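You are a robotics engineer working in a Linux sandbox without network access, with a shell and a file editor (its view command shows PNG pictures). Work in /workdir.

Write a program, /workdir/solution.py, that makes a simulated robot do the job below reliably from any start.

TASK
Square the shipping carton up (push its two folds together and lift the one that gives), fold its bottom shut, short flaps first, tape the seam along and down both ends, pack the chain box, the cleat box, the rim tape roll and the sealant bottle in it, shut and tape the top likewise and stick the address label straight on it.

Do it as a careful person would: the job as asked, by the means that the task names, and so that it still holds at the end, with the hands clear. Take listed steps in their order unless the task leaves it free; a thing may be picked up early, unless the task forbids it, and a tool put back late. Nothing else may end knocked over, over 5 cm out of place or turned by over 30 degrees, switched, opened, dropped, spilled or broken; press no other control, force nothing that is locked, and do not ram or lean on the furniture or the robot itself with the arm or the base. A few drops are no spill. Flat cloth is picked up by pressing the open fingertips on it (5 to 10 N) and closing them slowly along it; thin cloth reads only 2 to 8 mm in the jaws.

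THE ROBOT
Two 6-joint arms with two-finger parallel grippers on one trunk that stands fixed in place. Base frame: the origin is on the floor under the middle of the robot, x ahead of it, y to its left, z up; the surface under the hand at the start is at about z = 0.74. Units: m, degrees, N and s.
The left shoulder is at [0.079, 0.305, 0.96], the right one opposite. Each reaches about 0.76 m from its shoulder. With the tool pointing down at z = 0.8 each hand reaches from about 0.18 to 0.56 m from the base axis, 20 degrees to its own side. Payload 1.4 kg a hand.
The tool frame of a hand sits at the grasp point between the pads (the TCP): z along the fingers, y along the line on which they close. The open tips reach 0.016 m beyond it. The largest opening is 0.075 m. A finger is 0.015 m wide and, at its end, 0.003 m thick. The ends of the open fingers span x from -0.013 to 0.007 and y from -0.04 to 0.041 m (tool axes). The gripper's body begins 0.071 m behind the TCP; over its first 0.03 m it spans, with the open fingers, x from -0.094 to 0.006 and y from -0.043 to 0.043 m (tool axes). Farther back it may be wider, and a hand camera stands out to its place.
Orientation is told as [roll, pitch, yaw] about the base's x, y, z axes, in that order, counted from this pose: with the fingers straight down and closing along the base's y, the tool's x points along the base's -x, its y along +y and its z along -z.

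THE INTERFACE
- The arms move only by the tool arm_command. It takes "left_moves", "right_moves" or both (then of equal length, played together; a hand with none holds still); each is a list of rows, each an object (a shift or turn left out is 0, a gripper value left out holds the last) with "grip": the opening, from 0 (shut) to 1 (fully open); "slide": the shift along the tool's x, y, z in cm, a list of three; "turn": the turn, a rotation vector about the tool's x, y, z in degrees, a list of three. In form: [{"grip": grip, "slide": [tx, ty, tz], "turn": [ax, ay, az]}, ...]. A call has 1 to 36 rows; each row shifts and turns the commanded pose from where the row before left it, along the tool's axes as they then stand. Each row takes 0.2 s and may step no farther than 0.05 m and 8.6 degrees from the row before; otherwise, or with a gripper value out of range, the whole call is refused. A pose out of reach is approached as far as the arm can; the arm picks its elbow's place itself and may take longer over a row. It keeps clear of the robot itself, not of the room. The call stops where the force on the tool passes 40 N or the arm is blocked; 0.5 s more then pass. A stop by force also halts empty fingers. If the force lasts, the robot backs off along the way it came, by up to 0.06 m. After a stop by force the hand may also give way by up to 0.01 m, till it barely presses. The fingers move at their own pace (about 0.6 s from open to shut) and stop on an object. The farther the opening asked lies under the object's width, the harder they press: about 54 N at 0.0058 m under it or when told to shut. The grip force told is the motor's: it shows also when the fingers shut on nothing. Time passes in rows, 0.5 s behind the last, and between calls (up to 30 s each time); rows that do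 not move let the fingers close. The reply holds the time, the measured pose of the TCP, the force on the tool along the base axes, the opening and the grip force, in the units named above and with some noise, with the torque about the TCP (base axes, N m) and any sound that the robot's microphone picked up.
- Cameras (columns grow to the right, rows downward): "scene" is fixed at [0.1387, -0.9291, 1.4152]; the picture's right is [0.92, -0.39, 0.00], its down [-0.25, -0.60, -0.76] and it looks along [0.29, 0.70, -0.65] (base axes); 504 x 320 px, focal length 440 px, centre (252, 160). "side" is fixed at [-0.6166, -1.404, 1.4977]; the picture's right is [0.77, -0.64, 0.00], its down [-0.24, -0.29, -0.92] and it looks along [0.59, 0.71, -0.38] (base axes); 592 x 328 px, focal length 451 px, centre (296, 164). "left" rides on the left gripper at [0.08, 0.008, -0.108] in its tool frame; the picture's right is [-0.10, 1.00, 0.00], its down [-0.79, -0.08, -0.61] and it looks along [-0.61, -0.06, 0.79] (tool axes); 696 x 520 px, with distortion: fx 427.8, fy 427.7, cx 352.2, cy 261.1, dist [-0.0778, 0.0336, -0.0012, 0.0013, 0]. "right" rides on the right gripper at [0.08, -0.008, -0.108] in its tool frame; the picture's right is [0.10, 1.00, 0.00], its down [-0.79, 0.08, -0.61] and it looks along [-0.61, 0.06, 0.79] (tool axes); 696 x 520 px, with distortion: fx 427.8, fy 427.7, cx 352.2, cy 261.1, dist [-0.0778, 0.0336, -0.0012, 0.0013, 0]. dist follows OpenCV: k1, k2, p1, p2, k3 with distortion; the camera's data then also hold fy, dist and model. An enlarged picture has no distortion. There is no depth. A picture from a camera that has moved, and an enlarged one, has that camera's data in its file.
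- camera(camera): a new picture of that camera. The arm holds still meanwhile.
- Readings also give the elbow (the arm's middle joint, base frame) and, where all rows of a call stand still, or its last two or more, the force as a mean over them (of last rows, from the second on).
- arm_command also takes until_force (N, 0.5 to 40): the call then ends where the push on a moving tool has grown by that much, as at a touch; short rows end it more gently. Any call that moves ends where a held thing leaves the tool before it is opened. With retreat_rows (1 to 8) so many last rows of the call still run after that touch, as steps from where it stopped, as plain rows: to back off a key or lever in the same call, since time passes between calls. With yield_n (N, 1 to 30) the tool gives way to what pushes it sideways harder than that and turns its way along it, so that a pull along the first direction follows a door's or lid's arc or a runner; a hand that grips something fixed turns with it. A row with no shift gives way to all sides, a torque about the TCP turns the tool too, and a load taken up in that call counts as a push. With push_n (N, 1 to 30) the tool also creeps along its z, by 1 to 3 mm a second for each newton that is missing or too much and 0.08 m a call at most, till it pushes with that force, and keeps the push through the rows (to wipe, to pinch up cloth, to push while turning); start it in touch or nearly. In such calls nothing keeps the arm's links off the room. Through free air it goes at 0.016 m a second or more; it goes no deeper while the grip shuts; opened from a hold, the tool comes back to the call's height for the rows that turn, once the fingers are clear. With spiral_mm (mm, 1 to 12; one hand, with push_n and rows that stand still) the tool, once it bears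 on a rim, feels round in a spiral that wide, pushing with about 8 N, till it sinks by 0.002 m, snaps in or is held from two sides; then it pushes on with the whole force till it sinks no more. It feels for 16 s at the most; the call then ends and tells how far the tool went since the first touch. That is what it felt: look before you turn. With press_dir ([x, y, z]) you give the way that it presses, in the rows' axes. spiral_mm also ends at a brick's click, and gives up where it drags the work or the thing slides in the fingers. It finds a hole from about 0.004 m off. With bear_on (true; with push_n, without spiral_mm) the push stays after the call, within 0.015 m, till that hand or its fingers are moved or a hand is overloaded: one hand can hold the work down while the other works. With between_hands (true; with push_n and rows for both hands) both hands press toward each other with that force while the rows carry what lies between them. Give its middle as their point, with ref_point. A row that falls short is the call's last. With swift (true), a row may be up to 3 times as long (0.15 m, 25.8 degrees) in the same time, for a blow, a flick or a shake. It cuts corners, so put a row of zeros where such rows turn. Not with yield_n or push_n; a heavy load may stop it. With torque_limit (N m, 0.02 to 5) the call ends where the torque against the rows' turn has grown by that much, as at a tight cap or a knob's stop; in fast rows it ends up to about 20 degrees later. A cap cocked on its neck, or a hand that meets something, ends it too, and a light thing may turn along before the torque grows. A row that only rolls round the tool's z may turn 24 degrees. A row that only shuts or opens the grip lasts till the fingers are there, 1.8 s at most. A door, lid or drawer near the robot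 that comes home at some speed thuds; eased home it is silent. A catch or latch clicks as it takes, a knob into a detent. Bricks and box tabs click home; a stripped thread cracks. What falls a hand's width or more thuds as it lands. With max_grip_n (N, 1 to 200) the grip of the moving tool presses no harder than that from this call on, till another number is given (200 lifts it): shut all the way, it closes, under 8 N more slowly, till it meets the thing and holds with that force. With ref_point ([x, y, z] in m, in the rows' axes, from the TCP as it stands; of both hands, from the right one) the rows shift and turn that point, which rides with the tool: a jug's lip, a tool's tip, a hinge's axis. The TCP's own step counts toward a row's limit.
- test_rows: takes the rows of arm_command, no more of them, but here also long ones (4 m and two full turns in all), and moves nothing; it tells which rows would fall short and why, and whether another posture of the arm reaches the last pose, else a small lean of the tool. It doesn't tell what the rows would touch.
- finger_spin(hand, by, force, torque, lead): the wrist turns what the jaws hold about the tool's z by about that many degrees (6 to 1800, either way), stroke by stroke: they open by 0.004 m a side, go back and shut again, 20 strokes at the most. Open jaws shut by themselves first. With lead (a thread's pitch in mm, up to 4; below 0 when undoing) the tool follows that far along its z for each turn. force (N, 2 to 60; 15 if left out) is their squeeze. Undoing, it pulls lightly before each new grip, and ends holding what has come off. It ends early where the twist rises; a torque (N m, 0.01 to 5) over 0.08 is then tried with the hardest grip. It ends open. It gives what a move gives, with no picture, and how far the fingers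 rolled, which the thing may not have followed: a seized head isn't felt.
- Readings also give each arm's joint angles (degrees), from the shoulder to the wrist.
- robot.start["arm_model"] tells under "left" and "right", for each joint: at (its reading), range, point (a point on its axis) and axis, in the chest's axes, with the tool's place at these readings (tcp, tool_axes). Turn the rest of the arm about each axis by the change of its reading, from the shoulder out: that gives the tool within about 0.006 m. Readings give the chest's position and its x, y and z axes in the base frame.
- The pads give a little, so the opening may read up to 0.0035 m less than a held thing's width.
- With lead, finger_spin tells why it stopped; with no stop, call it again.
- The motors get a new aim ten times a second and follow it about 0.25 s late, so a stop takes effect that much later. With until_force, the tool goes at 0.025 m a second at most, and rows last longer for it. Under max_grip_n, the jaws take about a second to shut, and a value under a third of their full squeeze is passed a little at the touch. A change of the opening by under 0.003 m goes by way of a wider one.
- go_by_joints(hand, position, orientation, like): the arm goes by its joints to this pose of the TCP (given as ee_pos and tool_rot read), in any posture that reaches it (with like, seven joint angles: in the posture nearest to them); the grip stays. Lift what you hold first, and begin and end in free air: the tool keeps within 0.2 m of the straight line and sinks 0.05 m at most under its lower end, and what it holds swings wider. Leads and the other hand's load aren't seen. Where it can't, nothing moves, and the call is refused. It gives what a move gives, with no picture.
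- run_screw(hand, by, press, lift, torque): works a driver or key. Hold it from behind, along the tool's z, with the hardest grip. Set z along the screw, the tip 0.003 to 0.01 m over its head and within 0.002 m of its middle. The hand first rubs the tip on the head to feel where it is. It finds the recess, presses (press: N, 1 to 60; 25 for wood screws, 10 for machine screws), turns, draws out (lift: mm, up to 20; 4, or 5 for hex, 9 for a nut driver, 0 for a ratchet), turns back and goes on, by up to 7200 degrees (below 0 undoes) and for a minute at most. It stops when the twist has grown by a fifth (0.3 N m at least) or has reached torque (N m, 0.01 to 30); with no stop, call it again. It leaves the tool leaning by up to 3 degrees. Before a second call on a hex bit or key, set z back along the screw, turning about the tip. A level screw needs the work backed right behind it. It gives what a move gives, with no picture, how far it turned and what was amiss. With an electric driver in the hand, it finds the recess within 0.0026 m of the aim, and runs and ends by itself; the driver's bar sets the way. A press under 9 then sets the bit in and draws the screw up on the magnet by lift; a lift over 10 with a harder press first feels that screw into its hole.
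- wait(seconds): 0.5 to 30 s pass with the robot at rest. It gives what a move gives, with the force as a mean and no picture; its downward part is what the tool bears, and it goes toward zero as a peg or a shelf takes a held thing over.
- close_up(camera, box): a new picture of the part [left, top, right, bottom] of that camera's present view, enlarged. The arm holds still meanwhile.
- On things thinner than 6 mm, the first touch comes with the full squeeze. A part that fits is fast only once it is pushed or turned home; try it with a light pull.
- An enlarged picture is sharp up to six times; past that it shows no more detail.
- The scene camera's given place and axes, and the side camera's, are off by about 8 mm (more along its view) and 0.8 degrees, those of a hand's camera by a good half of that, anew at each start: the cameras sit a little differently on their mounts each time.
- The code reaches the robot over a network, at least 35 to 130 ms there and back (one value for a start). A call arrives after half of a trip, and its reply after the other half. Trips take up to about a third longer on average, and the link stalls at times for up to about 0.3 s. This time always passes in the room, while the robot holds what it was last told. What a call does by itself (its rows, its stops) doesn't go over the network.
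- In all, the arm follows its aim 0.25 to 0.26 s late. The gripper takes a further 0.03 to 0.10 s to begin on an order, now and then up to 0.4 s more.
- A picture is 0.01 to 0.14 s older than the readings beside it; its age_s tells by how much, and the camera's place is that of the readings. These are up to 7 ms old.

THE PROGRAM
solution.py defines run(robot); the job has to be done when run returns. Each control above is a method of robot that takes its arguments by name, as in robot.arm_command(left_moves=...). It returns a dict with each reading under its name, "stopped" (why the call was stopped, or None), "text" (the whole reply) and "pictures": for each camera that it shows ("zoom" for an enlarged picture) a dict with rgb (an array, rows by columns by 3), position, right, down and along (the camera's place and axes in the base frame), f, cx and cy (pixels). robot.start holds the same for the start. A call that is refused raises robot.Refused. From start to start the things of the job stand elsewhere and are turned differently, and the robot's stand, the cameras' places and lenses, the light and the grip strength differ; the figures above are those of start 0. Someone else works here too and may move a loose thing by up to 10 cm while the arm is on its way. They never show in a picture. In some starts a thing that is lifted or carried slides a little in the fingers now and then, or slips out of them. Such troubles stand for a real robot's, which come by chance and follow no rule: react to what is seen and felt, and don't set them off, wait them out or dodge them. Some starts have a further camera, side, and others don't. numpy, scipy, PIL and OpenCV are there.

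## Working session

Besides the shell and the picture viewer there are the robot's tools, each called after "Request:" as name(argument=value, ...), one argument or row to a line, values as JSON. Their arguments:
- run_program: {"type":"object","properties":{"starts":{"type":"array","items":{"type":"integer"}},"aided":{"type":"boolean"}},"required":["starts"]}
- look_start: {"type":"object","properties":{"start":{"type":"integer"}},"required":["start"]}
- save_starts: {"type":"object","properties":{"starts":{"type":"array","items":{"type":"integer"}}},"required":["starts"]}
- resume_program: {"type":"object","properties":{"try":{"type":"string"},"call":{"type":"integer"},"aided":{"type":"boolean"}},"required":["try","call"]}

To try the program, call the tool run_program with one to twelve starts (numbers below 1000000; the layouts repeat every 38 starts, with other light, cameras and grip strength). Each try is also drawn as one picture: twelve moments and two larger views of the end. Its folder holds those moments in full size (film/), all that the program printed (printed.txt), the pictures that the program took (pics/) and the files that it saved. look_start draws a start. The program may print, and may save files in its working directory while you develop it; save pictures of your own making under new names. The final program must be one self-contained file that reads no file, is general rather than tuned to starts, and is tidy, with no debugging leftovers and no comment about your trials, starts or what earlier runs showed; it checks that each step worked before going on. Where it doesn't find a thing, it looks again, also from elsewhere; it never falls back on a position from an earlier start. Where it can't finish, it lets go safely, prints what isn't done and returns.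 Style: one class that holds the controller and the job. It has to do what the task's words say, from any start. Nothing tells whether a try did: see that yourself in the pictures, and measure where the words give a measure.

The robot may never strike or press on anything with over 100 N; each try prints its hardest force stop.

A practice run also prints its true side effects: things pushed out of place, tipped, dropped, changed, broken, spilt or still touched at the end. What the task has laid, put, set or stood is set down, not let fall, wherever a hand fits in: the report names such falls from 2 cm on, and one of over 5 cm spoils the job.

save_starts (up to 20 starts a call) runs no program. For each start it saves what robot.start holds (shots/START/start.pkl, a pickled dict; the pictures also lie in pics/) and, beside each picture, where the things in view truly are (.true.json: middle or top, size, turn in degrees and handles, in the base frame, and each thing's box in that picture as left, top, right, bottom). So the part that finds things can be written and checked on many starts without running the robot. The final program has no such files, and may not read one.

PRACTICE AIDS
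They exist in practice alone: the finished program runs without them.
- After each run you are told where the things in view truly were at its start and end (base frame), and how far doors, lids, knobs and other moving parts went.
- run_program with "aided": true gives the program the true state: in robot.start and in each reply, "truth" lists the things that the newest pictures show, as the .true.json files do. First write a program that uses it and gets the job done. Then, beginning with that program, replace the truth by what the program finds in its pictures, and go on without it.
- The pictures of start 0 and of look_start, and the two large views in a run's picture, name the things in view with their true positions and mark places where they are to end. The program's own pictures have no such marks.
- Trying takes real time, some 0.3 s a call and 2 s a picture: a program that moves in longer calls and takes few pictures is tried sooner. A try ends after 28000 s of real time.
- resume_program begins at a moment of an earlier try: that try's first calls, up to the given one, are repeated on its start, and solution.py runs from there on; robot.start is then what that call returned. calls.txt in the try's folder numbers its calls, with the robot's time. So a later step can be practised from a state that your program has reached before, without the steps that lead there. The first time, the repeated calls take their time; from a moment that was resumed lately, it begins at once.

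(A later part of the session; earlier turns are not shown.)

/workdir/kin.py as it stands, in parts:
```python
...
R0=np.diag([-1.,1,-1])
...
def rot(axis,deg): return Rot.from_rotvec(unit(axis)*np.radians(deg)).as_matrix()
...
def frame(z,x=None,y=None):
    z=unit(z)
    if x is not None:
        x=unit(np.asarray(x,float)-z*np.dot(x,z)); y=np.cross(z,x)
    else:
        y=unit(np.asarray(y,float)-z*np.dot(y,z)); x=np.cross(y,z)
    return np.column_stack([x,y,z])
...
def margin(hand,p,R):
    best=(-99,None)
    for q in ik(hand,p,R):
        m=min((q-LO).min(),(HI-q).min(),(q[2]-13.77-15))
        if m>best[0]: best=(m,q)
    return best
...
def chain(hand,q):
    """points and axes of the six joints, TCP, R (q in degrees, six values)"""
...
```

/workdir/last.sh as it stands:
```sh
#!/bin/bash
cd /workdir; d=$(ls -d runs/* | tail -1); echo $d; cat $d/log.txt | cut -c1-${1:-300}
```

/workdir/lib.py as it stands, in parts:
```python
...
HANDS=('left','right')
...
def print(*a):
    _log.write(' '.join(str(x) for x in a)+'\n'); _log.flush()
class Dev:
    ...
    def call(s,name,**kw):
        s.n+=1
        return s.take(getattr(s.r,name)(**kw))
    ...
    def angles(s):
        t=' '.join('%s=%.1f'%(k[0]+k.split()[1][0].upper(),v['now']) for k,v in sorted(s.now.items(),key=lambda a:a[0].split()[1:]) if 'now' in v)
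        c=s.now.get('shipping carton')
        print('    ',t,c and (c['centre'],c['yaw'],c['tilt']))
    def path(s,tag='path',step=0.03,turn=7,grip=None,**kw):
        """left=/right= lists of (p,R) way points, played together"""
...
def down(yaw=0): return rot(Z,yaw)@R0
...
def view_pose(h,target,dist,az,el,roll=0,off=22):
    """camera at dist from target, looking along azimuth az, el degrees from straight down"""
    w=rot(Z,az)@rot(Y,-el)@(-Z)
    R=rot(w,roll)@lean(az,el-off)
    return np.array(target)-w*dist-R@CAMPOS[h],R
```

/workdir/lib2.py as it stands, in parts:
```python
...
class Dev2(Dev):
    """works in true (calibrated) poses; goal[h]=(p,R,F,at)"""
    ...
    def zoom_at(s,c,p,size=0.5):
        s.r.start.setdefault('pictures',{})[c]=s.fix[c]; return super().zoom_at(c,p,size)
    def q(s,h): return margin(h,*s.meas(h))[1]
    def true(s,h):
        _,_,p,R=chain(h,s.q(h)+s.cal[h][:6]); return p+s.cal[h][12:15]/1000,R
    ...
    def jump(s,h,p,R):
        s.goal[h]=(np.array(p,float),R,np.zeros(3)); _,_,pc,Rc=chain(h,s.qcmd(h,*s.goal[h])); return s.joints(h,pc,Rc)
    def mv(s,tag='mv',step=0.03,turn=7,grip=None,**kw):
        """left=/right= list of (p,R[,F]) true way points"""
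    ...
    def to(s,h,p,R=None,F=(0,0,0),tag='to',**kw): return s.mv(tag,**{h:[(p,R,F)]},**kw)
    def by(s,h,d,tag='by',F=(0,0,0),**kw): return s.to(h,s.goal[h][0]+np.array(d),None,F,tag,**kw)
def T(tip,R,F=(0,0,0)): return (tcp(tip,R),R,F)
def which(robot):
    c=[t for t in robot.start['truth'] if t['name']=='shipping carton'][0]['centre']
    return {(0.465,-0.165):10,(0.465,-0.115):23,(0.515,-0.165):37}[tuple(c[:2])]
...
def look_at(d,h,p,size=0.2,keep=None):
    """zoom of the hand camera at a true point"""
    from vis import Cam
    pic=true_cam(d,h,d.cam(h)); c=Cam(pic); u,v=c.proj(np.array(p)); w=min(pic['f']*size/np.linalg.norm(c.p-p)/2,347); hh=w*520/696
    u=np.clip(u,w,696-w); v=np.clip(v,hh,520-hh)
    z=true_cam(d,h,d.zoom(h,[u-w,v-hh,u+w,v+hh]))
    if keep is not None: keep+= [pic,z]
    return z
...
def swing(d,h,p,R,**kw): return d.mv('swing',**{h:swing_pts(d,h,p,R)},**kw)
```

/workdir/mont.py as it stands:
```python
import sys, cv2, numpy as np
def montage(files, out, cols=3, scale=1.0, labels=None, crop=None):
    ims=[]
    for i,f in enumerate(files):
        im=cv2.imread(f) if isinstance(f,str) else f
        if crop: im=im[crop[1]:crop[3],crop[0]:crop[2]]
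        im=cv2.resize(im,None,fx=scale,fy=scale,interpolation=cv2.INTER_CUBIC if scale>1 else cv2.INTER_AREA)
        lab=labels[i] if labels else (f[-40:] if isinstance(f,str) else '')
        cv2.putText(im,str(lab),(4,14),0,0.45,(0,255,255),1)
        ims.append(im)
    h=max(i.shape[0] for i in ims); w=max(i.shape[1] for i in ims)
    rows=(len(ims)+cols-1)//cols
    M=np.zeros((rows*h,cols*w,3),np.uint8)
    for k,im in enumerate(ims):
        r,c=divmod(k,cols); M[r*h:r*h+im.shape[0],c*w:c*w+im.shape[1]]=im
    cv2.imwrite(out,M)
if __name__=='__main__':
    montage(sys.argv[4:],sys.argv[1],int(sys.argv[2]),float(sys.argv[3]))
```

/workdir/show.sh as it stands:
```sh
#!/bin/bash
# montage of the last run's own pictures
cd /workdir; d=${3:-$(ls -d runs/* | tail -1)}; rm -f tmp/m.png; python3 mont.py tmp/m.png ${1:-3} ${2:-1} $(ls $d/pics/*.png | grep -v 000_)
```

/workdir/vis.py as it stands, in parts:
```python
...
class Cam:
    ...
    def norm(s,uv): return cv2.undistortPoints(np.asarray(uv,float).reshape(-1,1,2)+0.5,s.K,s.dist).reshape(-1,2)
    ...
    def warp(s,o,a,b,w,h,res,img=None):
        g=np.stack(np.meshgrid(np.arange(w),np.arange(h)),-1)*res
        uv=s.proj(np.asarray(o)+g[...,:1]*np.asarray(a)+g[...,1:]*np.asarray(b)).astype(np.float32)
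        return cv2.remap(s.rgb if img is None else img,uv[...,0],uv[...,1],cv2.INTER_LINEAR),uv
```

View /workdir/tmp/m.png

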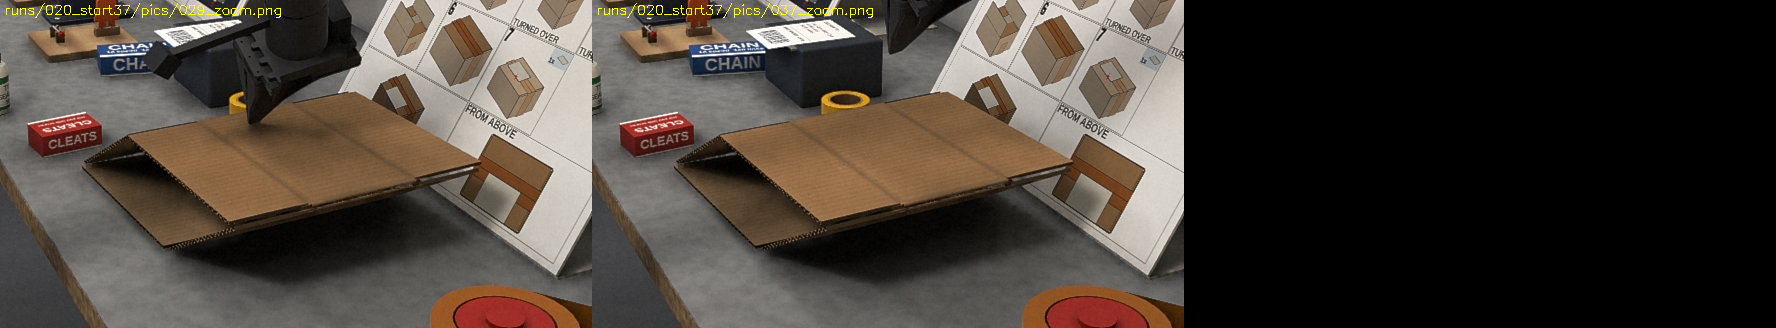

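```bash
cd /workdir
cat > solution.py <<'EOF'
import sys; sys.path.insert(0,'/workdir')
from lib2 import *
from lib import print
def run(robot):
    d=Dev2(robot,37,'015_start37')
    x,y=.515,-.165
    RL=frame([0.4,-0.6,-0.7],x=[-1,0,0]); RR=frame([0.25,0.55,-0.78],x=[-1,0,0])
    def C(th): return np.array([x,y+0.102-0.21-0.15*np.cos(np.radians(th)),0.7445+0.15*np.sin(np.radians(th))])
    RR=rot(X,-9)@RR
    d.mv(left=[T([x,y+.111,.742],RL,[0,-3,-5])],right=[T(C(100),RR,[0,1.5,-6])],step=0.008); d.angles()
    d.mv(left=[T([x,y+.112,.745],RL),T([x,y+.115,.755],RL),T([x-.03,y+.16,.81],RL),T([x-.1,y+.35,.93],RL)],step=.02); d.angles()
    for th,f in ((110,6),(120,4),(135,3),(145,2.5)):
        d.mv(right=[T(C(th),RR,[0,1,-f])],step=0.008); d.angles()
    d.zoom_at('side',[x,y-0.05,0.8],0.55)
    for th,f in ((130,1.5),(115,1),(100,1)):
        d.mv(right=[T(C(th),RR,[0,0,-f])],step=0.008); d.angles()
    d.by('right',[0,0,0.04]); d.call('wait',seconds=3); d.angles()
    d.zoom_at('side',[x,y-0.05,0.8],0.55)
EOF
```

```text
(no output)
```

Request:
resume_program(
  try="015_start37",
  call=14,
  aided=true,
)

```text
start 37: the program ran to its end; ended at 42 s after 13 calls; force stops 0; side effects: none; picture: runs/021_start37/film.png
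truly, at the start (base frame, m): shipping carton middle [0.515, -0.165, 0.742], turned -90.0 degrees; chain box middle [0.539, 0.225, 0.754], turned -13.0 degrees; shipping carton inside top [0.468, -0.165, 0.818], turned -90.0 degrees; cleat box middle [0.376, 0.013, 0.753], turned -174.0 degrees; rim tape roll middle [0.598, -0.029, 0.753], turned -8.0 degrees; sealant bottle middle [0.329, 0.147, 0.777], turned -115.0 degrees; address label middle [0.59, 0.11, 0.815], turned -90.0 degrees; shipping carton front bottom flap middle [0.424, -0.165, 0.742], turned to 0.0 degrees (shut 90.0, open 0.0); shipping carton left bottom flap middle [0.428, -0.135, 0.748], turned to 0.0 degrees (shut 90.0, open 0.0); shipping carton back bottom flap middle [0.424, -0.315, 0.751], turned to 0.0 degrees (shut 90.0, open 0.0); shipping carton right bottom flap middle [0.428, -0.345, 0.744], turned to -0.0 degrees (shut 90.0, open 0.0); shipping carton left wall middle [0.515, -0.135, 0.748], turned to 2.0 degrees (shut 90.0, open 0.0); shipping carton back wall middle [0.515, -0.315, 0.751], turned to 178.0 degrees (shut 90.0, open 0.0); shipping carton right wall middle [0.515, -0.345, 0.744], turned to 2.0 degrees (shut 90.0, open 0.0); pad pin middle [0.465, 0.348, 0.766], turned 14.0 degrees; shipping carton left top flap middle [0.602, -0.135, 0.748], turned to 0.0 degrees (shut 90.0, open 0.0)
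truly, at the end (base frame, m): shipping carton middle [0.523, -0.15, 0.742], turned -90.0 degrees; chain box middle [0.539, 0.225, 0.754], turned -13.0 degrees; cleat box middle [0.376, 0.013, 0.753], turned -174.0 degrees; rim tape roll middle [0.6, 0.01, 0.753], turned -5.0 degrees; sealant bottle middle [0.329, 0.147, 0.777], turned -115.0 degrees; address label middle [0.59, 0.11, 0.815], turned -90.0 degrees; shipping carton back wall middle [0.523, -0.163, 0.895], turned to 95.2 degrees (shut 90.0, open 0.0); shipping carton back bottom flap middle [0.432, -0.163, 0.895], turned to 0.0 degrees (shut 90.0, open 0.0); shipping carton right wall middle [0.523, -0.263, 0.818], turned to 84.8 degrees (shut 90.0, open 0.0); shipping carton right bottom flap middle [0.435, -0.263, 0.818], turned to -0.0 degrees (shut 90.0, open 0.0); shipping carton back top flap middle [0.614, -0.164, 0.895], turned to 0.0 degrees (shut 90.0, open 0.0); shipping carton right top flap middle [0.61, -0.264, 0.818], turned to -0.0 degrees (shut 90.0, open 0.0); pad pin middle [0.465, 0.348, 0.766], turned 14.0 degrees; shipping carton front bottom flap middle [0.432, -0.149, 0.742], turned to 0.4 degrees (shut 90.0, open 0.0); shipping carton left wall middle [0.523, -0.05, 0.819], turned to 84.8 degrees (shut 90.0, open 0.0); shipping carton left bottom flap middle [0.436, -0.049, 0.819], turned to 0.0 degrees (shut 90.0, open 0.0)
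truly, parts that move: shipping carton front bottom flap turns from 90 (shut) to 0 (open) degrees: 0 at the start, 0 to 0.4 on the way, 0.4 at the end; shipping carton left bottom flap turns from 90 (shut) to 0 (open) degrees: 0 at the start, 0 to 0 on the way, 0 at the end; shipping carton back bottom flap turns from 90 (shut) to 0 (open) degrees: 0 at the start, 0 to 0 on the way, 0 at the end; shipping carton right bottom flap turns from 90 (shut) to 0 (open) degrees: -0 at the start, -0 to -0 on the way, -0 at the end; shipping carton left wall turns from 90 (shut) to 0 (open) degrees: 2 at the start, 2 to 135 on the way, 84.8 at the end; shipping carton back wall turns from 90 (shut) to 0 (open) degrees: 178 at the start, 45 to 178 on the way, 95.2 at the end; shipping carton right wall turns from 90 (shut) to 0 (open) degrees: 2 at the start, 2 to 135 on the way, 84.8 at the end; shipping carton left top flap turns from 90 (shut) to 0 (open) degrees: 0 at the start, 0 to 0 on the way, 0 at the end
```

```bash
cd /workdir && ./last.sh 250 | sed 's/[lrfb][BT]=[-0-9.]* //g' | cut -c1-200 ; ./show.sh
```

```text
runs/021_start37
resumed 20.2 20.2
[1 22s] mv | l [ 0.509 -0.059  0.74 ] e[-6 -5 -2] a2 F[ 0 -2 -5] w0 | r [ 0.517 -0.244  0.891] e[ 2  3 -1] a1 F[ 0  1 -5] w0
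     lW=101.6 rW=101.6 bW=78.4 ([0.516, -0.166, 0.743], -89.0, 1)
[2 27s] mv | l [0.414 0.185 0.926] e[-1  0 -4] a1 F[-1  1  1] w0
     rW=101.0 bW=79.0 lW=101.0 ([0.516, -0.166, 0.742], -89.0, 0)
[3 28s] mv | r [ 0.514 -0.218  0.884] e[-1  4 -2] a1 F[ 0  0 -5] w0
     rW=111.7 bW=68.3 lW=111.7 ([0.516, -0.166, 0.742], -89.0, 0)
[4 29s] mv | r [ 0.513 -0.194  0.874] e[-2  4  0] a1 F[ 0  0 -4] w0
     rW=121.3 bW=58.7 lW=121.3 ([0.516, -0.166, 0.742], -89.0, 0)
[5 31s] mv | r [ 0.513 -0.165  0.852] e[-2  2  1] a1 F[ 1  1 -4] w0
     rW=135.0 bW=45.0 lW=135.0 ([0.516, -0.166, 0.742], -89.0, 0)
[6 32s] mv | r [ 0.521 -0.15   0.851] e[ 6  0 21] a2 F[ 4  4 -9] w0
     rW=135.0 bW=45.0 lW=135.0 ([0.524, -0.151, 0.742], -90.0, 0)
[8 34s] mv | r [ 0.513 -0.178  0.854] e[-2 -1 -6] a1 F[0 0 0] w0
     rW=128.1 bW=51.9 lW=128.1 ([0.523, -0.151, 0.742], -90.0, 0)
[9 36s] mv | r [ 0.513 -0.212  0.873] e[-2 -2 -8] a2 F[0 0 1] w0
     rW=111.1 bW=68.9 lW=111.1 ([0.523, -0.15, 0.742], -90.0, 0)
[10 37s] mv | r [ 0.513 -0.248  0.889] e[-2 -1 -4] a1 F[0 0 0] w0
     rW=95.2 bW=84.8 lW=95.2 ([0.523, -0.15, 0.742], -90.0, 0)
[11 38s] by | r [ 0.514 -0.247  0.929] e[-1  0 -3] a1 F[0 0 1] w0
     bW=95.2 rW=84.8 lW=84.8 ([0.523, -0.15, 0.742], -90.0, 0)
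```

View /workdir/tmp/m.png

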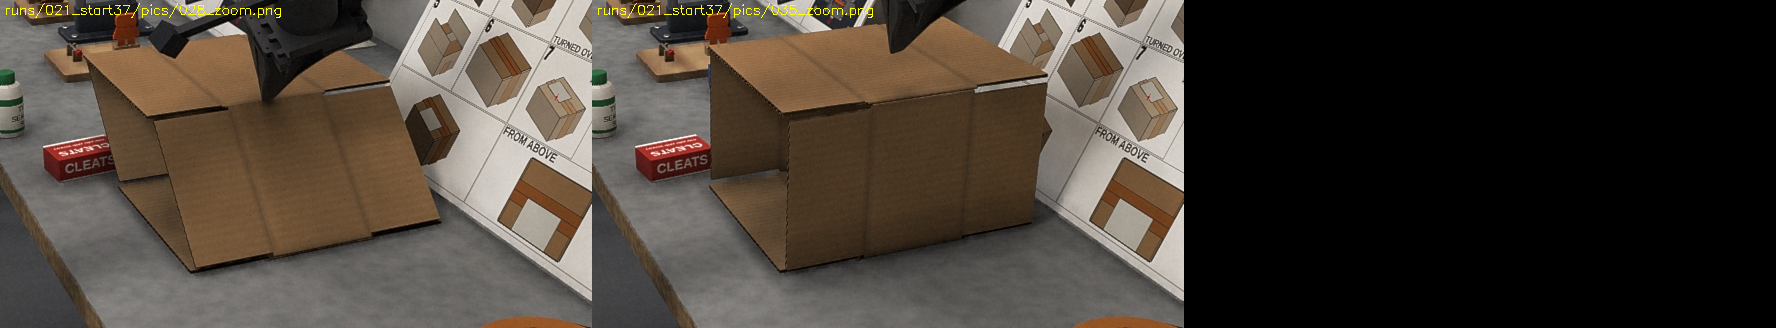

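```bash
cd /workdir
cat > solution.py <<'EOF'
import sys; sys.path.insert(0,'/workdir')
from lib2 import *
from lib import print
def run(robot):
    d=Dev2(robot,37,'021_start37')
    x,y=.523,-.150
    RL=frame([0.55,-0.5,-0.6],x=[-1,1,0])
    d.to('right',[.40,-.36,.95])
    d.jump('left',*T([x,y+.04,.93],RL)[:2])
    d.mv(left=[T([x,y+.04,.897],RL),T([x,y+.04,.896],RL,[0,0,-7])],step=.004); d.angles()
    RR=frame([1,0,-.15],x=[0,-1,0])
    def flap(hinge,out,inn,R,angs,r=.055):
        for a in angs:
            c,s=np.cos(np.radians(a)),np.sin(np.radians(a))
            n=-s*out+c*inn
            d.mv('%d'%a,right=[T(hinge+r*(c*out+s*inn)-n*.005,R,n*1.2*(a>0))],step=.008); d.angles()
    d.jump('right',*T([.36,-.29,.82],RR)[:2])
    flap(np.array([x-.049,-.263,.819]),-X,Y,RR,(-15,20,45,70,90,110,130,140))
    d.mv(right=[T([.44,-.2,.82],RR),T([.35,-.2,.82],RR)],step=.015); d.angles()
    d.mv(right=[T([.35,-.02,.82],RR)]); 
    flap(np.array([x-.049,-.05,.819]),-X,-Y,RR,(-15,20,45,70,90,110,130,140))
    d.mv(right=[T([.44,-.11,.82],RR),T([.35,-.11,.82],RR)],step=.015); d.angles()
    d.zoom_at('side',[x,y-0.05,0.8],0.55)
EOF
```

```text
(no output)
```

Request:
resume_program(
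  try="021_start37",
  call=26,
  aided=true,
)

```text
start 37: the program crashed; ended at 48 s after 4 calls; force stops 0; side effects: none; picture: runs/022_start37/film.png
truly, at the start (base frame, m): shipping carton middle [0.515, -0.165, 0.742], turned -90.0 degrees; chain box middle [0.539, 0.225, 0.754], turned -13.0 degrees; shipping carton inside top [0.468, -0.165, 0.818], turned -90.0 degrees; cleat box middle [0.376, 0.013, 0.753], turned -174.0 degrees; rim tape roll middle [0.598, -0.029, 0.753], turned -8.0 degrees; sealant bottle middle [0.329, 0.147, 0.777], turned -115.0 degrees; address label middle [0.59, 0.11, 0.815], turned -90.0 degrees; shipping carton front bottom flap middle [0.424, -0.165, 0.742], turned to 0.0 degrees (shut 90.0, open 0.0); shipping carton left bottom flap middle [0.428, -0.135, 0.748], turned to 0.0 degrees (shut 90.0, open 0.0); shipping carton back bottom flap middle [0.424, -0.315, 0.751], turned to 0.0 degrees (shut 90.0, open 0.0); shipping carton right bottom flap middle [0.428, -0.345, 0.744], turned to -0.0 degrees (shut 90.0, open 0.0); shipping carton left wall middle [0.515, -0.135, 0.748], turned to 2.0 degrees (shut 90.0, open 0.0); shipping carton back wall middle [0.515, -0.315, 0.751], turned to 178.0 degrees (shut 90.0, open 0.0); shipping carton right wall middle [0.515, -0.345, 0.744], turned to 2.0 degrees (shut 90.0, open 0.0); pad pin middle [0.465, 0.348, 0.766], turned 14.0 degrees; shipping carton left top flap middle [0.602, -0.135, 0.748], turned to 0.0 degrees (shut 90.0, open 0.0)
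truly, at the end (base frame, m): shipping carton middle [0.523, -0.15, 0.742], turned -90.0 degrees; chain box middle [0.539, 0.225, 0.754], turned -13.0 degrees; cleat box middle [0.376, 0.013, 0.753], turned -174.0 degrees; rim tape roll middle [0.6, 0.01, 0.753], turned -5.0 degrees; sealant bottle middle [0.329, 0.147, 0.777], turned -115.0 degrees; address label middle [0.59, 0.11, 0.815], turned -90.0 degrees; shipping carton left wall middle [0.523, -0.079, 0.81], turned to 61.4 degrees (shut 90.0, open 0.0); shipping carton left bottom flap middle [0.436, -0.078, 0.81], turned to 0.0 degrees (shut 90.0, open 0.0); shipping carton left top flap middle [0.611, -0.08, 0.81], turned to 0.9 degrees (shut 90.0, open 0.0); shipping carton back wall middle [0.523, -0.221, 0.877], turned to 118.6 degrees (shut 90.0, open 0.0); shipping carton back bottom flap middle [0.431, -0.221, 0.877], turned to 0.0 degrees (shut 90.0, open 0.0); shipping carton front bottom flap middle [0.432, -0.149, 0.742], turned to 0.4 degrees (shut 90.0, open 0.0); shipping carton right bottom flap middle [0.435, -0.292, 0.809], turned to -0.0 degrees (shut 90.0, open 0.0); shipping carton back top flap middle [0.614, -0.221, 0.877], turned to 0.0 degrees (shut 90.0, open 0.0); shipping carton front top flap middle [0.614, -0.15, 0.742], turned to 0.0 degrees (shut 90.0, open 0.0); shipping carton right wall middle [0.522, -0.292, 0.809], turned to 61.4 degrees (shut 90.0, open 0.0)
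truly, parts that move: shipping carton front bottom flap turns from 90 (shut) to 0 (open) degrees: 0 at the start, 0 to 0.4 on the way, 0.4 at the end; shipping carton left bottom flap turns from 90 (shut) to 0 (open) degrees: 0 at the start, 0 to 0 on the way, 0 at the end; shipping carton back bottom flap turns from 90 (shut) to 0 (open) degrees: 0 at the start, 0 to 0 on the way, 0 at the end; shipping carton right bottom flap turns from 90 (shut) to 0 (open) degrees: -0 at the start, -0 to -0 on the way, -0 at the end; shipping carton left wall turns from 90 (shut) to 0 (open) degrees: 2 at the start, 2 to 135 on the way, 61.4 at the end; shipping carton back wall turns from 90 (shut) to 0 (open) degrees: 178 at the start, 45 to 178 on the way, 118.6 at the end; shipping carton right wall turns from 90 (shut) to 0 (open) degrees: 2 at the start, 2 to 135 on the way, 61.4 at the end; shipping carton left top flap turns from 90 (shut) to 0 (open) degrees: 0 at the start, 0 to 0.9 on the way, 0.9 at the end
Traceback (most recent call last):
  File "solution.py", line 17, in run
    d.jump('right',*T([.36,-.29,.82],RR)[:2])
    ~~~~~~^^^^^^^^^^^^^^^^^^^^^^^^^^^^^^^^^^^
  File "/workdir/lib2.py", line 58, in jump
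    s.goal[h]=(np.array(p,float),R,np.zeros(3)); _,_,pc,Rc=chain(h,s.qcmd(h,*s.goal[h])); return s.joints(h,pc,Rc)
                                                                                                 ~~~~~~~~^^^^^^^^^
  File "/workdir/lib.py", line 39, in joints
    r=s.call('go_by_joints',hand=h,position=[float(a) for a in p],orientation=[float(a) for a in R2rpy(R)],**kw)
  File "/workdir/lib.py", line 23, in call
    return s.take(getattr(s.r,name)(**kw))
                  ~~~~~~~~~~~~~~~~~^^^^^^
Refused: it found no way there; nothing moved
```

```bash
cd /workdir && tail -3 runs/021_start37/calls.txt; ./last.sh 250 | sed 's/[lrfb]T=[-0-9.]* //g;s/[rb]W=[-0-9.]* //g' | cut -c1-200 ; ./show.sh
```

```text
25 38.2 s arm_command
26 41.8 s wait
27 41.8 s close_up
runs/022_start37
resumed 38.2 41.8
[1 44s] to | r [ 0.408 -0.352  0.935] e[ 1  2 -2] a0 F[ 0 -1  1] w0
[2 45s] joints | l [ 0.519 -0.116  0.933] e[-4 -6  3] a1 F[0 1 0] w0
[3 48s] mv | l [ 0.506 -0.098  0.857] e[-17  12 -39] a6 F[-1  1 -2] w0
     lB=0.0 bB=0.0 fB=0.4 rB=-0.0 lW=61.4 ([0.523, -0.15, 0.742], -90.0, 0)
!! limit right [  24.   93.  171. -167.  113.  -86.]
!! unreachable right [ 0.3352 -0.2911  0.8326] -79.37853554738851 [  24.4375   93.2216  170.7593 -167.3785  113.1599  -85.9461]ls: cannot access 'runs/022_start37/pics/*.png': No such file or directory
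Traceback (most recent call last):
  File "/workdir/mont.py", line 18, in <module>
    montage(sys.argv[4:],sys.argv[1],int(sys.argv[2]),float(sys.argv[3]))
    ~~~~~~~^^^^^^^^^^^^^^^^^^^^^^^^^^^^^^^^^^^^^^^^^^^^^^^^^^^^^^^^^^^^^^
  File "/workdir/mont.py", line 11, in montage
    h=max(i.shape[0] for i in ims); w=max(i.shape[1] for i in ims)
ValueError: max() iterable argument is empty
```

View /workdir/tmp/m.png

```text
The path /workdir/tmp/m.png does not exist. Please provide a valid path.
```

```bash
cd /workdir
cat > solution.py <<'EOF'
import sys; sys.path.insert(0,'/workdir')
from lib2 import *
from lib import print
def run(robot):
    st=which(robot); d=Dev2(robot,st); keep=[]
    p=np.array([.40,-.22,.84])
    c=p+[0,0,.12]
    best=max((margin('left',*view_pose('left',c,.42,-60,80,r,25))[0]-abs(r)*0.05,r) for r in range(-180,180,15)); print(best)
    swing(d,'left',*view_pose('left',c,.42,-60,80,best[1],25))
    for yaw,g in ((30,1),(120,1),(-60,1),(120,0),(30,0)):
        swing(d,'right',p,down(yaw),grip={'right':g}); d.to('right',p)
        k=[]; look_at(d,'left',c,0.42,k); keep.append((k,d.true('right'),d.q('right')+d.cal['right'][:6],g))
    pickle.dump(keep,open('keep.pkl','wb'))
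EOF
```

```text
(no output)
```

Request:
run_program(
  starts=[23],
  aided=true,
)

```text
start 23: the program ran to its end; ended at 41 s after 21 calls; force stops 0; side effects: none; picture: runs/023_start23/film.png
truly, at the start (base frame, m): shipping carton middle [0.465, -0.115, 0.742], turned -90.0 degrees; chain box middle [0.407, 0.277, 0.754], turned 17.0 degrees; shipping carton inside top [0.418, -0.115, 0.818], turned -90.0 degrees; cleat box middle [0.291, 0.105, 0.753], turned 88.0 degrees; rim tape roll middle [0.548, 0.022, 0.753], turned -80.0 degrees; sealant bottle middle [0.297, -0.045, 0.777], turned -79.0 degrees; address label middle [0.54, 0.16, 0.815], turned -90.0 degrees; shipping carton left bottom flap middle [0.378, -0.085, 0.748], turned to 0.0 degrees (shut 90.0, open 0.0); shipping carton front bottom flap middle [0.374, -0.115, 0.742], turned to 0.0 degrees (shut 90.0, open 0.0); pad pin middle [0.415, 0.399, 0.766], turned 14.0 degrees; shipping carton back bottom flap middle [0.374, -0.265, 0.751], turned to 0.0 degrees (shut 90.0, open 0.0); shipping carton left wall middle [0.465, -0.085, 0.748], turned to 2.0 degrees (shut 90.0, open 0.0); transport wedge middle [0.485, 0.394, 0.779], turned -90.0 degrees; pin board middle [0.45, 0.395, 0.754], turned -90.0 degrees; shipping carton back wall middle [0.465, -0.265, 0.751], turned to 178.0 degrees (shut 90.0, open 0.0); shipping carton right wall middle [0.465, -0.295, 0.744], turned to 2.0 degrees (shut 90.0, open 0.0)
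truly, at the end (base frame, m): shipping carton middle [0.465, -0.115, 0.742], turned -90.0 degrees; chain box middle [0.407, 0.277, 0.754], turned 17.0 degrees; shipping carton inside top [0.418, -0.115, 0.818], turned -90.0 degrees; cleat box middle [0.291, 0.105, 0.753], turned 88.0 degrees; rim tape roll middle [0.548, 0.022, 0.753], turned -80.0 degrees; sealant bottle middle [0.297, -0.045, 0.777], turned -79.0 degrees; address label middle [0.54, 0.16, 0.815], turned -90.0 degrees; shipping carton back bottom flap middle [0.374, -0.265, 0.751], turned to 0.0 degrees (shut 90.0, open 0.0); shipping carton back wall middle [0.465, -0.265, 0.751], turned to 178.0 degrees (shut 90.0, open 0.0); shipping carton right wall middle [0.465, -0.295, 0.744], turned to 2.0 degrees (shut 90.0, open 0.0); shipping carton front bottom flap middle [0.374, -0.115, 0.742], turned to 0.0 degrees (shut 90.0, open 0.0); shipping carton left bottom flap middle [0.378, -0.085, 0.748], turned to 0.0 degrees (shut 90.0, open 0.0); shipping carton left wall middle [0.465, -0.085, 0.748], turned to 2.0 degrees (shut 90.0, open 0.0); shipping carton back top flap middle [0.556, -0.265, 0.751], turned to 0.0 degrees (shut 90.0, open 0.0); shipping carton left top flap middle [0.552, -0.085, 0.748], turned to 0.0 degrees (shut 90.0, open 0.0); red tape gun middle [0.459, -0.526, 0.769], turned 10.0 degrees
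truly, parts that move: shipping carton left bottom flap turns from 90 (shut) to 0 (open) degrees: 0 at the start, 0 to 0 on the way, 0 at the end; shipping carton front bottom flap turns from 90 (shut) to 0 (open) degrees: 0 at the start, 0 to 0 on the way, 0 at the end; shipping carton back bottom flap turns from 90 (shut) to 0 (open) degrees: 0 at the start, 0 to 0 on the way, 0 at the end; shipping carton left wall turns from 90 (shut) to 0 (open) degrees: 2 at the start, 2 to 2 on the way, 2 at the end; shipping carton back wall turns from 90 (shut) to 0 (open) degrees: 178 at the start, 178 to 178 on the way, 178 at the end; shipping carton right wall turns from 90 (shut) to 0 (open) degrees: 2 at the start, 2 to 2 on the way, 2 at the end; shipping carton left top flap turns from 90 (shut) to 0 (open) degrees: 0 at the start, 0 to 0 on the way, 0 at the end; shipping carton front top flap turns from 90 (shut) to 0 (open) degrees: 0 at the start, 0 to 0 on the way, 0 at the end
```

```bash
cd /workdir && ./last.sh 200; cat > tmp/t3.py <<'EOF'
import sys,glob; sys.path.insert(0,'/workdir')
import pickle,cv2,numpy as np
from vis import *
from mont import montage
K=pickle.load(open(sorted(glob.glob('runs/*'))[-1]+'/keep.pkl','rb'))
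ims=[]
for (k,(p,R),q,g),ax in zip(K,(0,1,1,1,0)):
    c=Cam(k[1]); res=0.0006
    a=R[:,ax]; o=p-(0 if ax==0 else .03)*R[:,0]
    im,_=c.warp(o-a*.14-R[:,2]*.30,a,R[:,2],470,570,res); im=np.clip(im[...,::-1]*1.8,0,255).astype(np.uint8).copy()
    for i in range(-12,14,2):
        u=int((i/100+.14)/res); cv2.line(im,(u,0),(u,570),(255,255,255) if i==0 else (90,160,90),1); cv2.putText(im,str(i),(u+2,565),0,.4,(0,255,255))
    for j in range(-28,4,2):
        v=int((.30+j/100)/res); cv2.line(im,(0,v),(470,v),(255,255,255) if j==0 else (90,160,90),1); cv2.putText(im,str(j),(2,v-2),0,.4,(0,255,255))
    ims.append(im)
montage(ims,'tmp/m.png',3,1.0,labels=['x open','y open','y open','y shut','x shut'])
EOF
python3 tmp/t3.py
```

```text
runs/023_start23
(np.float64(50.26468171035563), 0)
[1 6s] swing | l [0.261 0.005 1.029] e[ 0  0 -1] a0 F[0 0 0] w75
[2 8s] swing | r [ 0.404 -0.218  0.826] e[1 0 2] a0 F[ 0  0 -1] w75
[3 9s] to | r [ 0.404 -0.218  0.826] e[1 1 2] a0 F[ 0  0 -1] w75
[6 15s] swing | r [ 0.398 -0.219  0.823] e[ 0 -1 -1] a0 F[0 0 1] w75
[7 16s] to | r [ 0.398 -0.219  0.823] e[ 0 -1 -1] a1 F[0 0 1] w75
[10 24s] swing | r [ 0.402 -0.222  0.824] e[0 1 0] a0 F[0 0 0] w75
[11 25s] to | r [ 0.402 -0.222  0.824] e[0 1 0] a0 F[0 0 0] w75
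[14 33s] swing | r [ 0.399 -0.219  0.822] e[ 1 -2 -2] a0 F[0 0 1] w0
[15 34s] to | r [ 0.399 -0.219  0.822] e[ 1 -2 -2] a0 F[0 0 1] w0
[18 40s] swing | r [ 0.403 -0.218  0.826] e[0 1 2] a1 F[ 0  0 -1] w0
[19 41s] to | r [ 0.403 -0.218  0.826] e[0 1 2] a1 F[ 0  0 -1] w0
```

View /workdir/tmp/m.png

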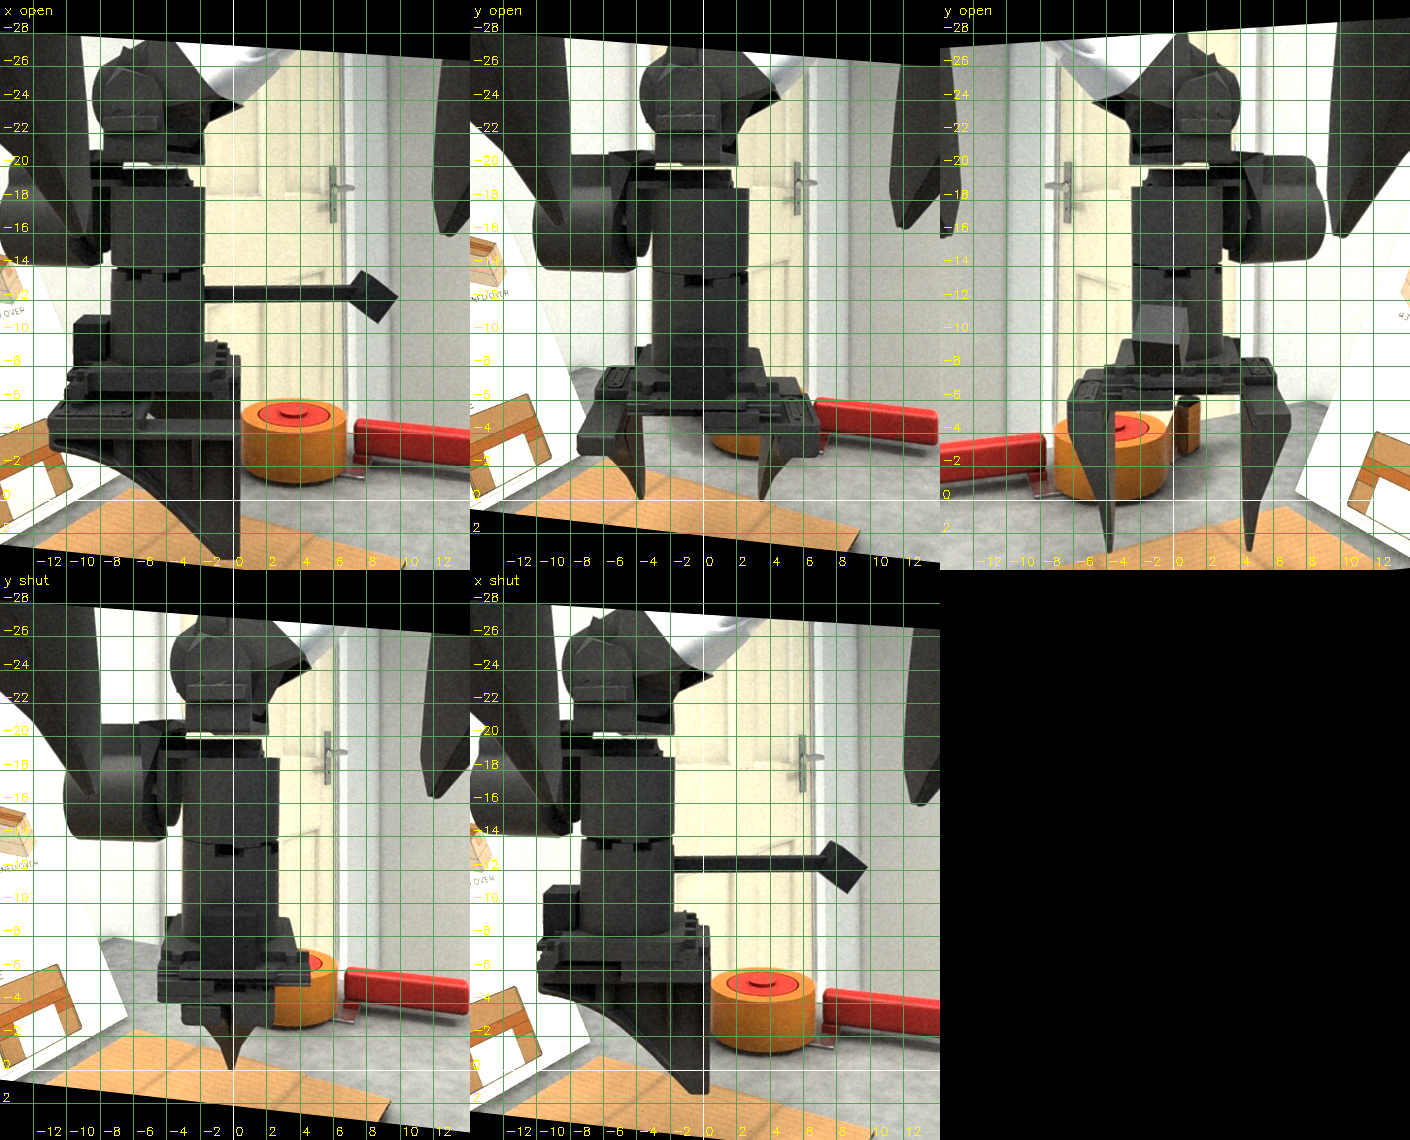

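```bash
cd /workdir
cat > geo.py <<'EOF'
import numpy as np
from kin import *
def line(a,b,n): return np.linspace(a,b,n)
def hand_balls(w):
    """(x,y,z,r) in tool axes; first 2*k rows are fingers"""
    B=[]
    for s in (1,-1):
        y=s*w/2
        B+= [line([0.001,y+s*.005,-.004,.004],[-.006,y+s*.012,-.065,.012],5),line([-.03,y+s*.005,0,.004],[-.088,y+s*.012,-.055,.012],6),[[-.04,y+s*.012,-.05,.012]]]
    for y in (-.03,0,.03): B.append(line([-.012,y,-.075,.016],[-.083,y,-.075,.016],4))
    B+=[line([-.046,0,-.11,.031],[-.046,0,-.18,.031],3),[[-.085,0,-.098,.016]],line([0,0,-.124,.007],[.06,0,-.124,.007],4),[[.085,0,-.121,.02]]]
    return np.vstack(B)
def arm_balls(h,q,w):
    P,A,p,R=chain(h,q); B=hand_balls(w); s=1 if h=='left' else -1
    a5=-s*A[4]
    out=[np.c_[p+B[:,:3]@R.T,B[:,3]],np.c_[[P[4]+a5*0.04*SIDE,P[4]+a5*.068*SIDE],[.035,.035]],np.c_[line(P[3],P[2],6),[.045]*6]]
    return np.vstack(out)
SIDE=-1
def box_dist(B,c,R,half):
    d=np.abs((B[:,:3]-c)@R)-half
    return np.linalg.norm(np.maximum(d,0),axis=1)+np.minimum(d.max(1),0)-B[:,3]
if __name__=='__main__':
    q=margin('right',[.4,-.3,.84],R0)[1]; print(np.round(arm_balls('right',q,0)[-8:],3))
EOF
python3 geo.py; cd tmp; cat > t4.py <<'EOF'
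import sys; sys.path.insert(0,'/workdir')
from lib2 import *
from builtins import print
for h in HANDS:
  for c in ((.523,-.15),(.45,-.15),(.40,-.15),(.45,-.25)):
    row=[]
    for pit in (10,20,30,45):
        z=np.array([np.cos(np.radians(pit)),0,-np.sin(np.radians(pit))]); H=np.array([c[0]-.053,c[1],.895])
        row.append([int(margin(h,H-z*.055,frame(z,x=[0,s,0]))[0]) for s in (1,-1)])
    for X0 in (.44,.50):
      for pit in (70,90,105):
        z=np.array([np.cos(np.radians(pit)),0,-np.sin(np.radians(pit))]); H=np.array([X0,c[1],.74+.181+.01])
        row.append([int(margin(h,H-z*.055,frame(z,x=[0,s,0]))[0]) for s in (1,-1)])
    print(h,c,row)
EOF
python3 t4.py
```

```text
[[ 0.484 -0.3    1.006  0.035]
 [ 0.512 -0.3    1.006  0.035]
 [ 0.444 -0.3    1.08   0.045]
 [ 0.398 -0.3    1.102  0.045]
 [ 0.353 -0.3    1.123  0.045]
 [ 0.307 -0.3    1.144  0.045]
 [ 0.261 -0.3    1.165  0.045]
 [ 0.215 -0.3    1.187  0.045]]
left (0.523, -0.15) [[21, 7], [27, -6], [22, -14], [-99, -20], [-99, -99], [-99, -99], [-99, -99], [-99, -99], [-99, -99], [-99, -99]]
left (0.45, -0.15) [[14, -2], [22, -19], [30, -26], [5, -29], [-99, -99], [-99, -99], [-99, -99], [-99, -99], [-99, -99], [-99, -99]]
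left (0.4, -0.15) [[10, -17], [19, -32], [29, -36], [13, -37], [-99, -99], [-99, -99], [-99, -99], [-99, -99], [-99, -99], [-99, -99]]
left (0.45, -0.25) [[-99, -8], [-99, -5], [-99, -32], [-99, -99], [-99, -99], [-99, -99], [-99, -99], [-99, -99], [-99, -99], [-99, -99]]
right (0.523, -0.15) [[0, 12], [13, 26], [14, 34], [11, 50], [9, 30], [4, -1], [-99, -99], [12, 26], [-9, -99], [-99, -99]]
right (0.45, -0.15) [[-13, 12], [1, 17], [7, 25], [5, 40], [9, 30], [4, -1], [-99, -99], [12, 26], [-9, -99], [-99, -99]]
right (0.4, -0.15) [[-19, 8], [-3, 14], [-1, 22], [-1, 35], [9, 30], [4, -1], [-99, -99], [12, 26], [-9, -99], [-99, -99]]
right (0.45, -0.25) [[-86, -17], [-7, 0], [4, 9], [21, 26], [26, 34], [5, 4], [-22, -28], [27, 31], [-4, -8], [-99, -99]]
```

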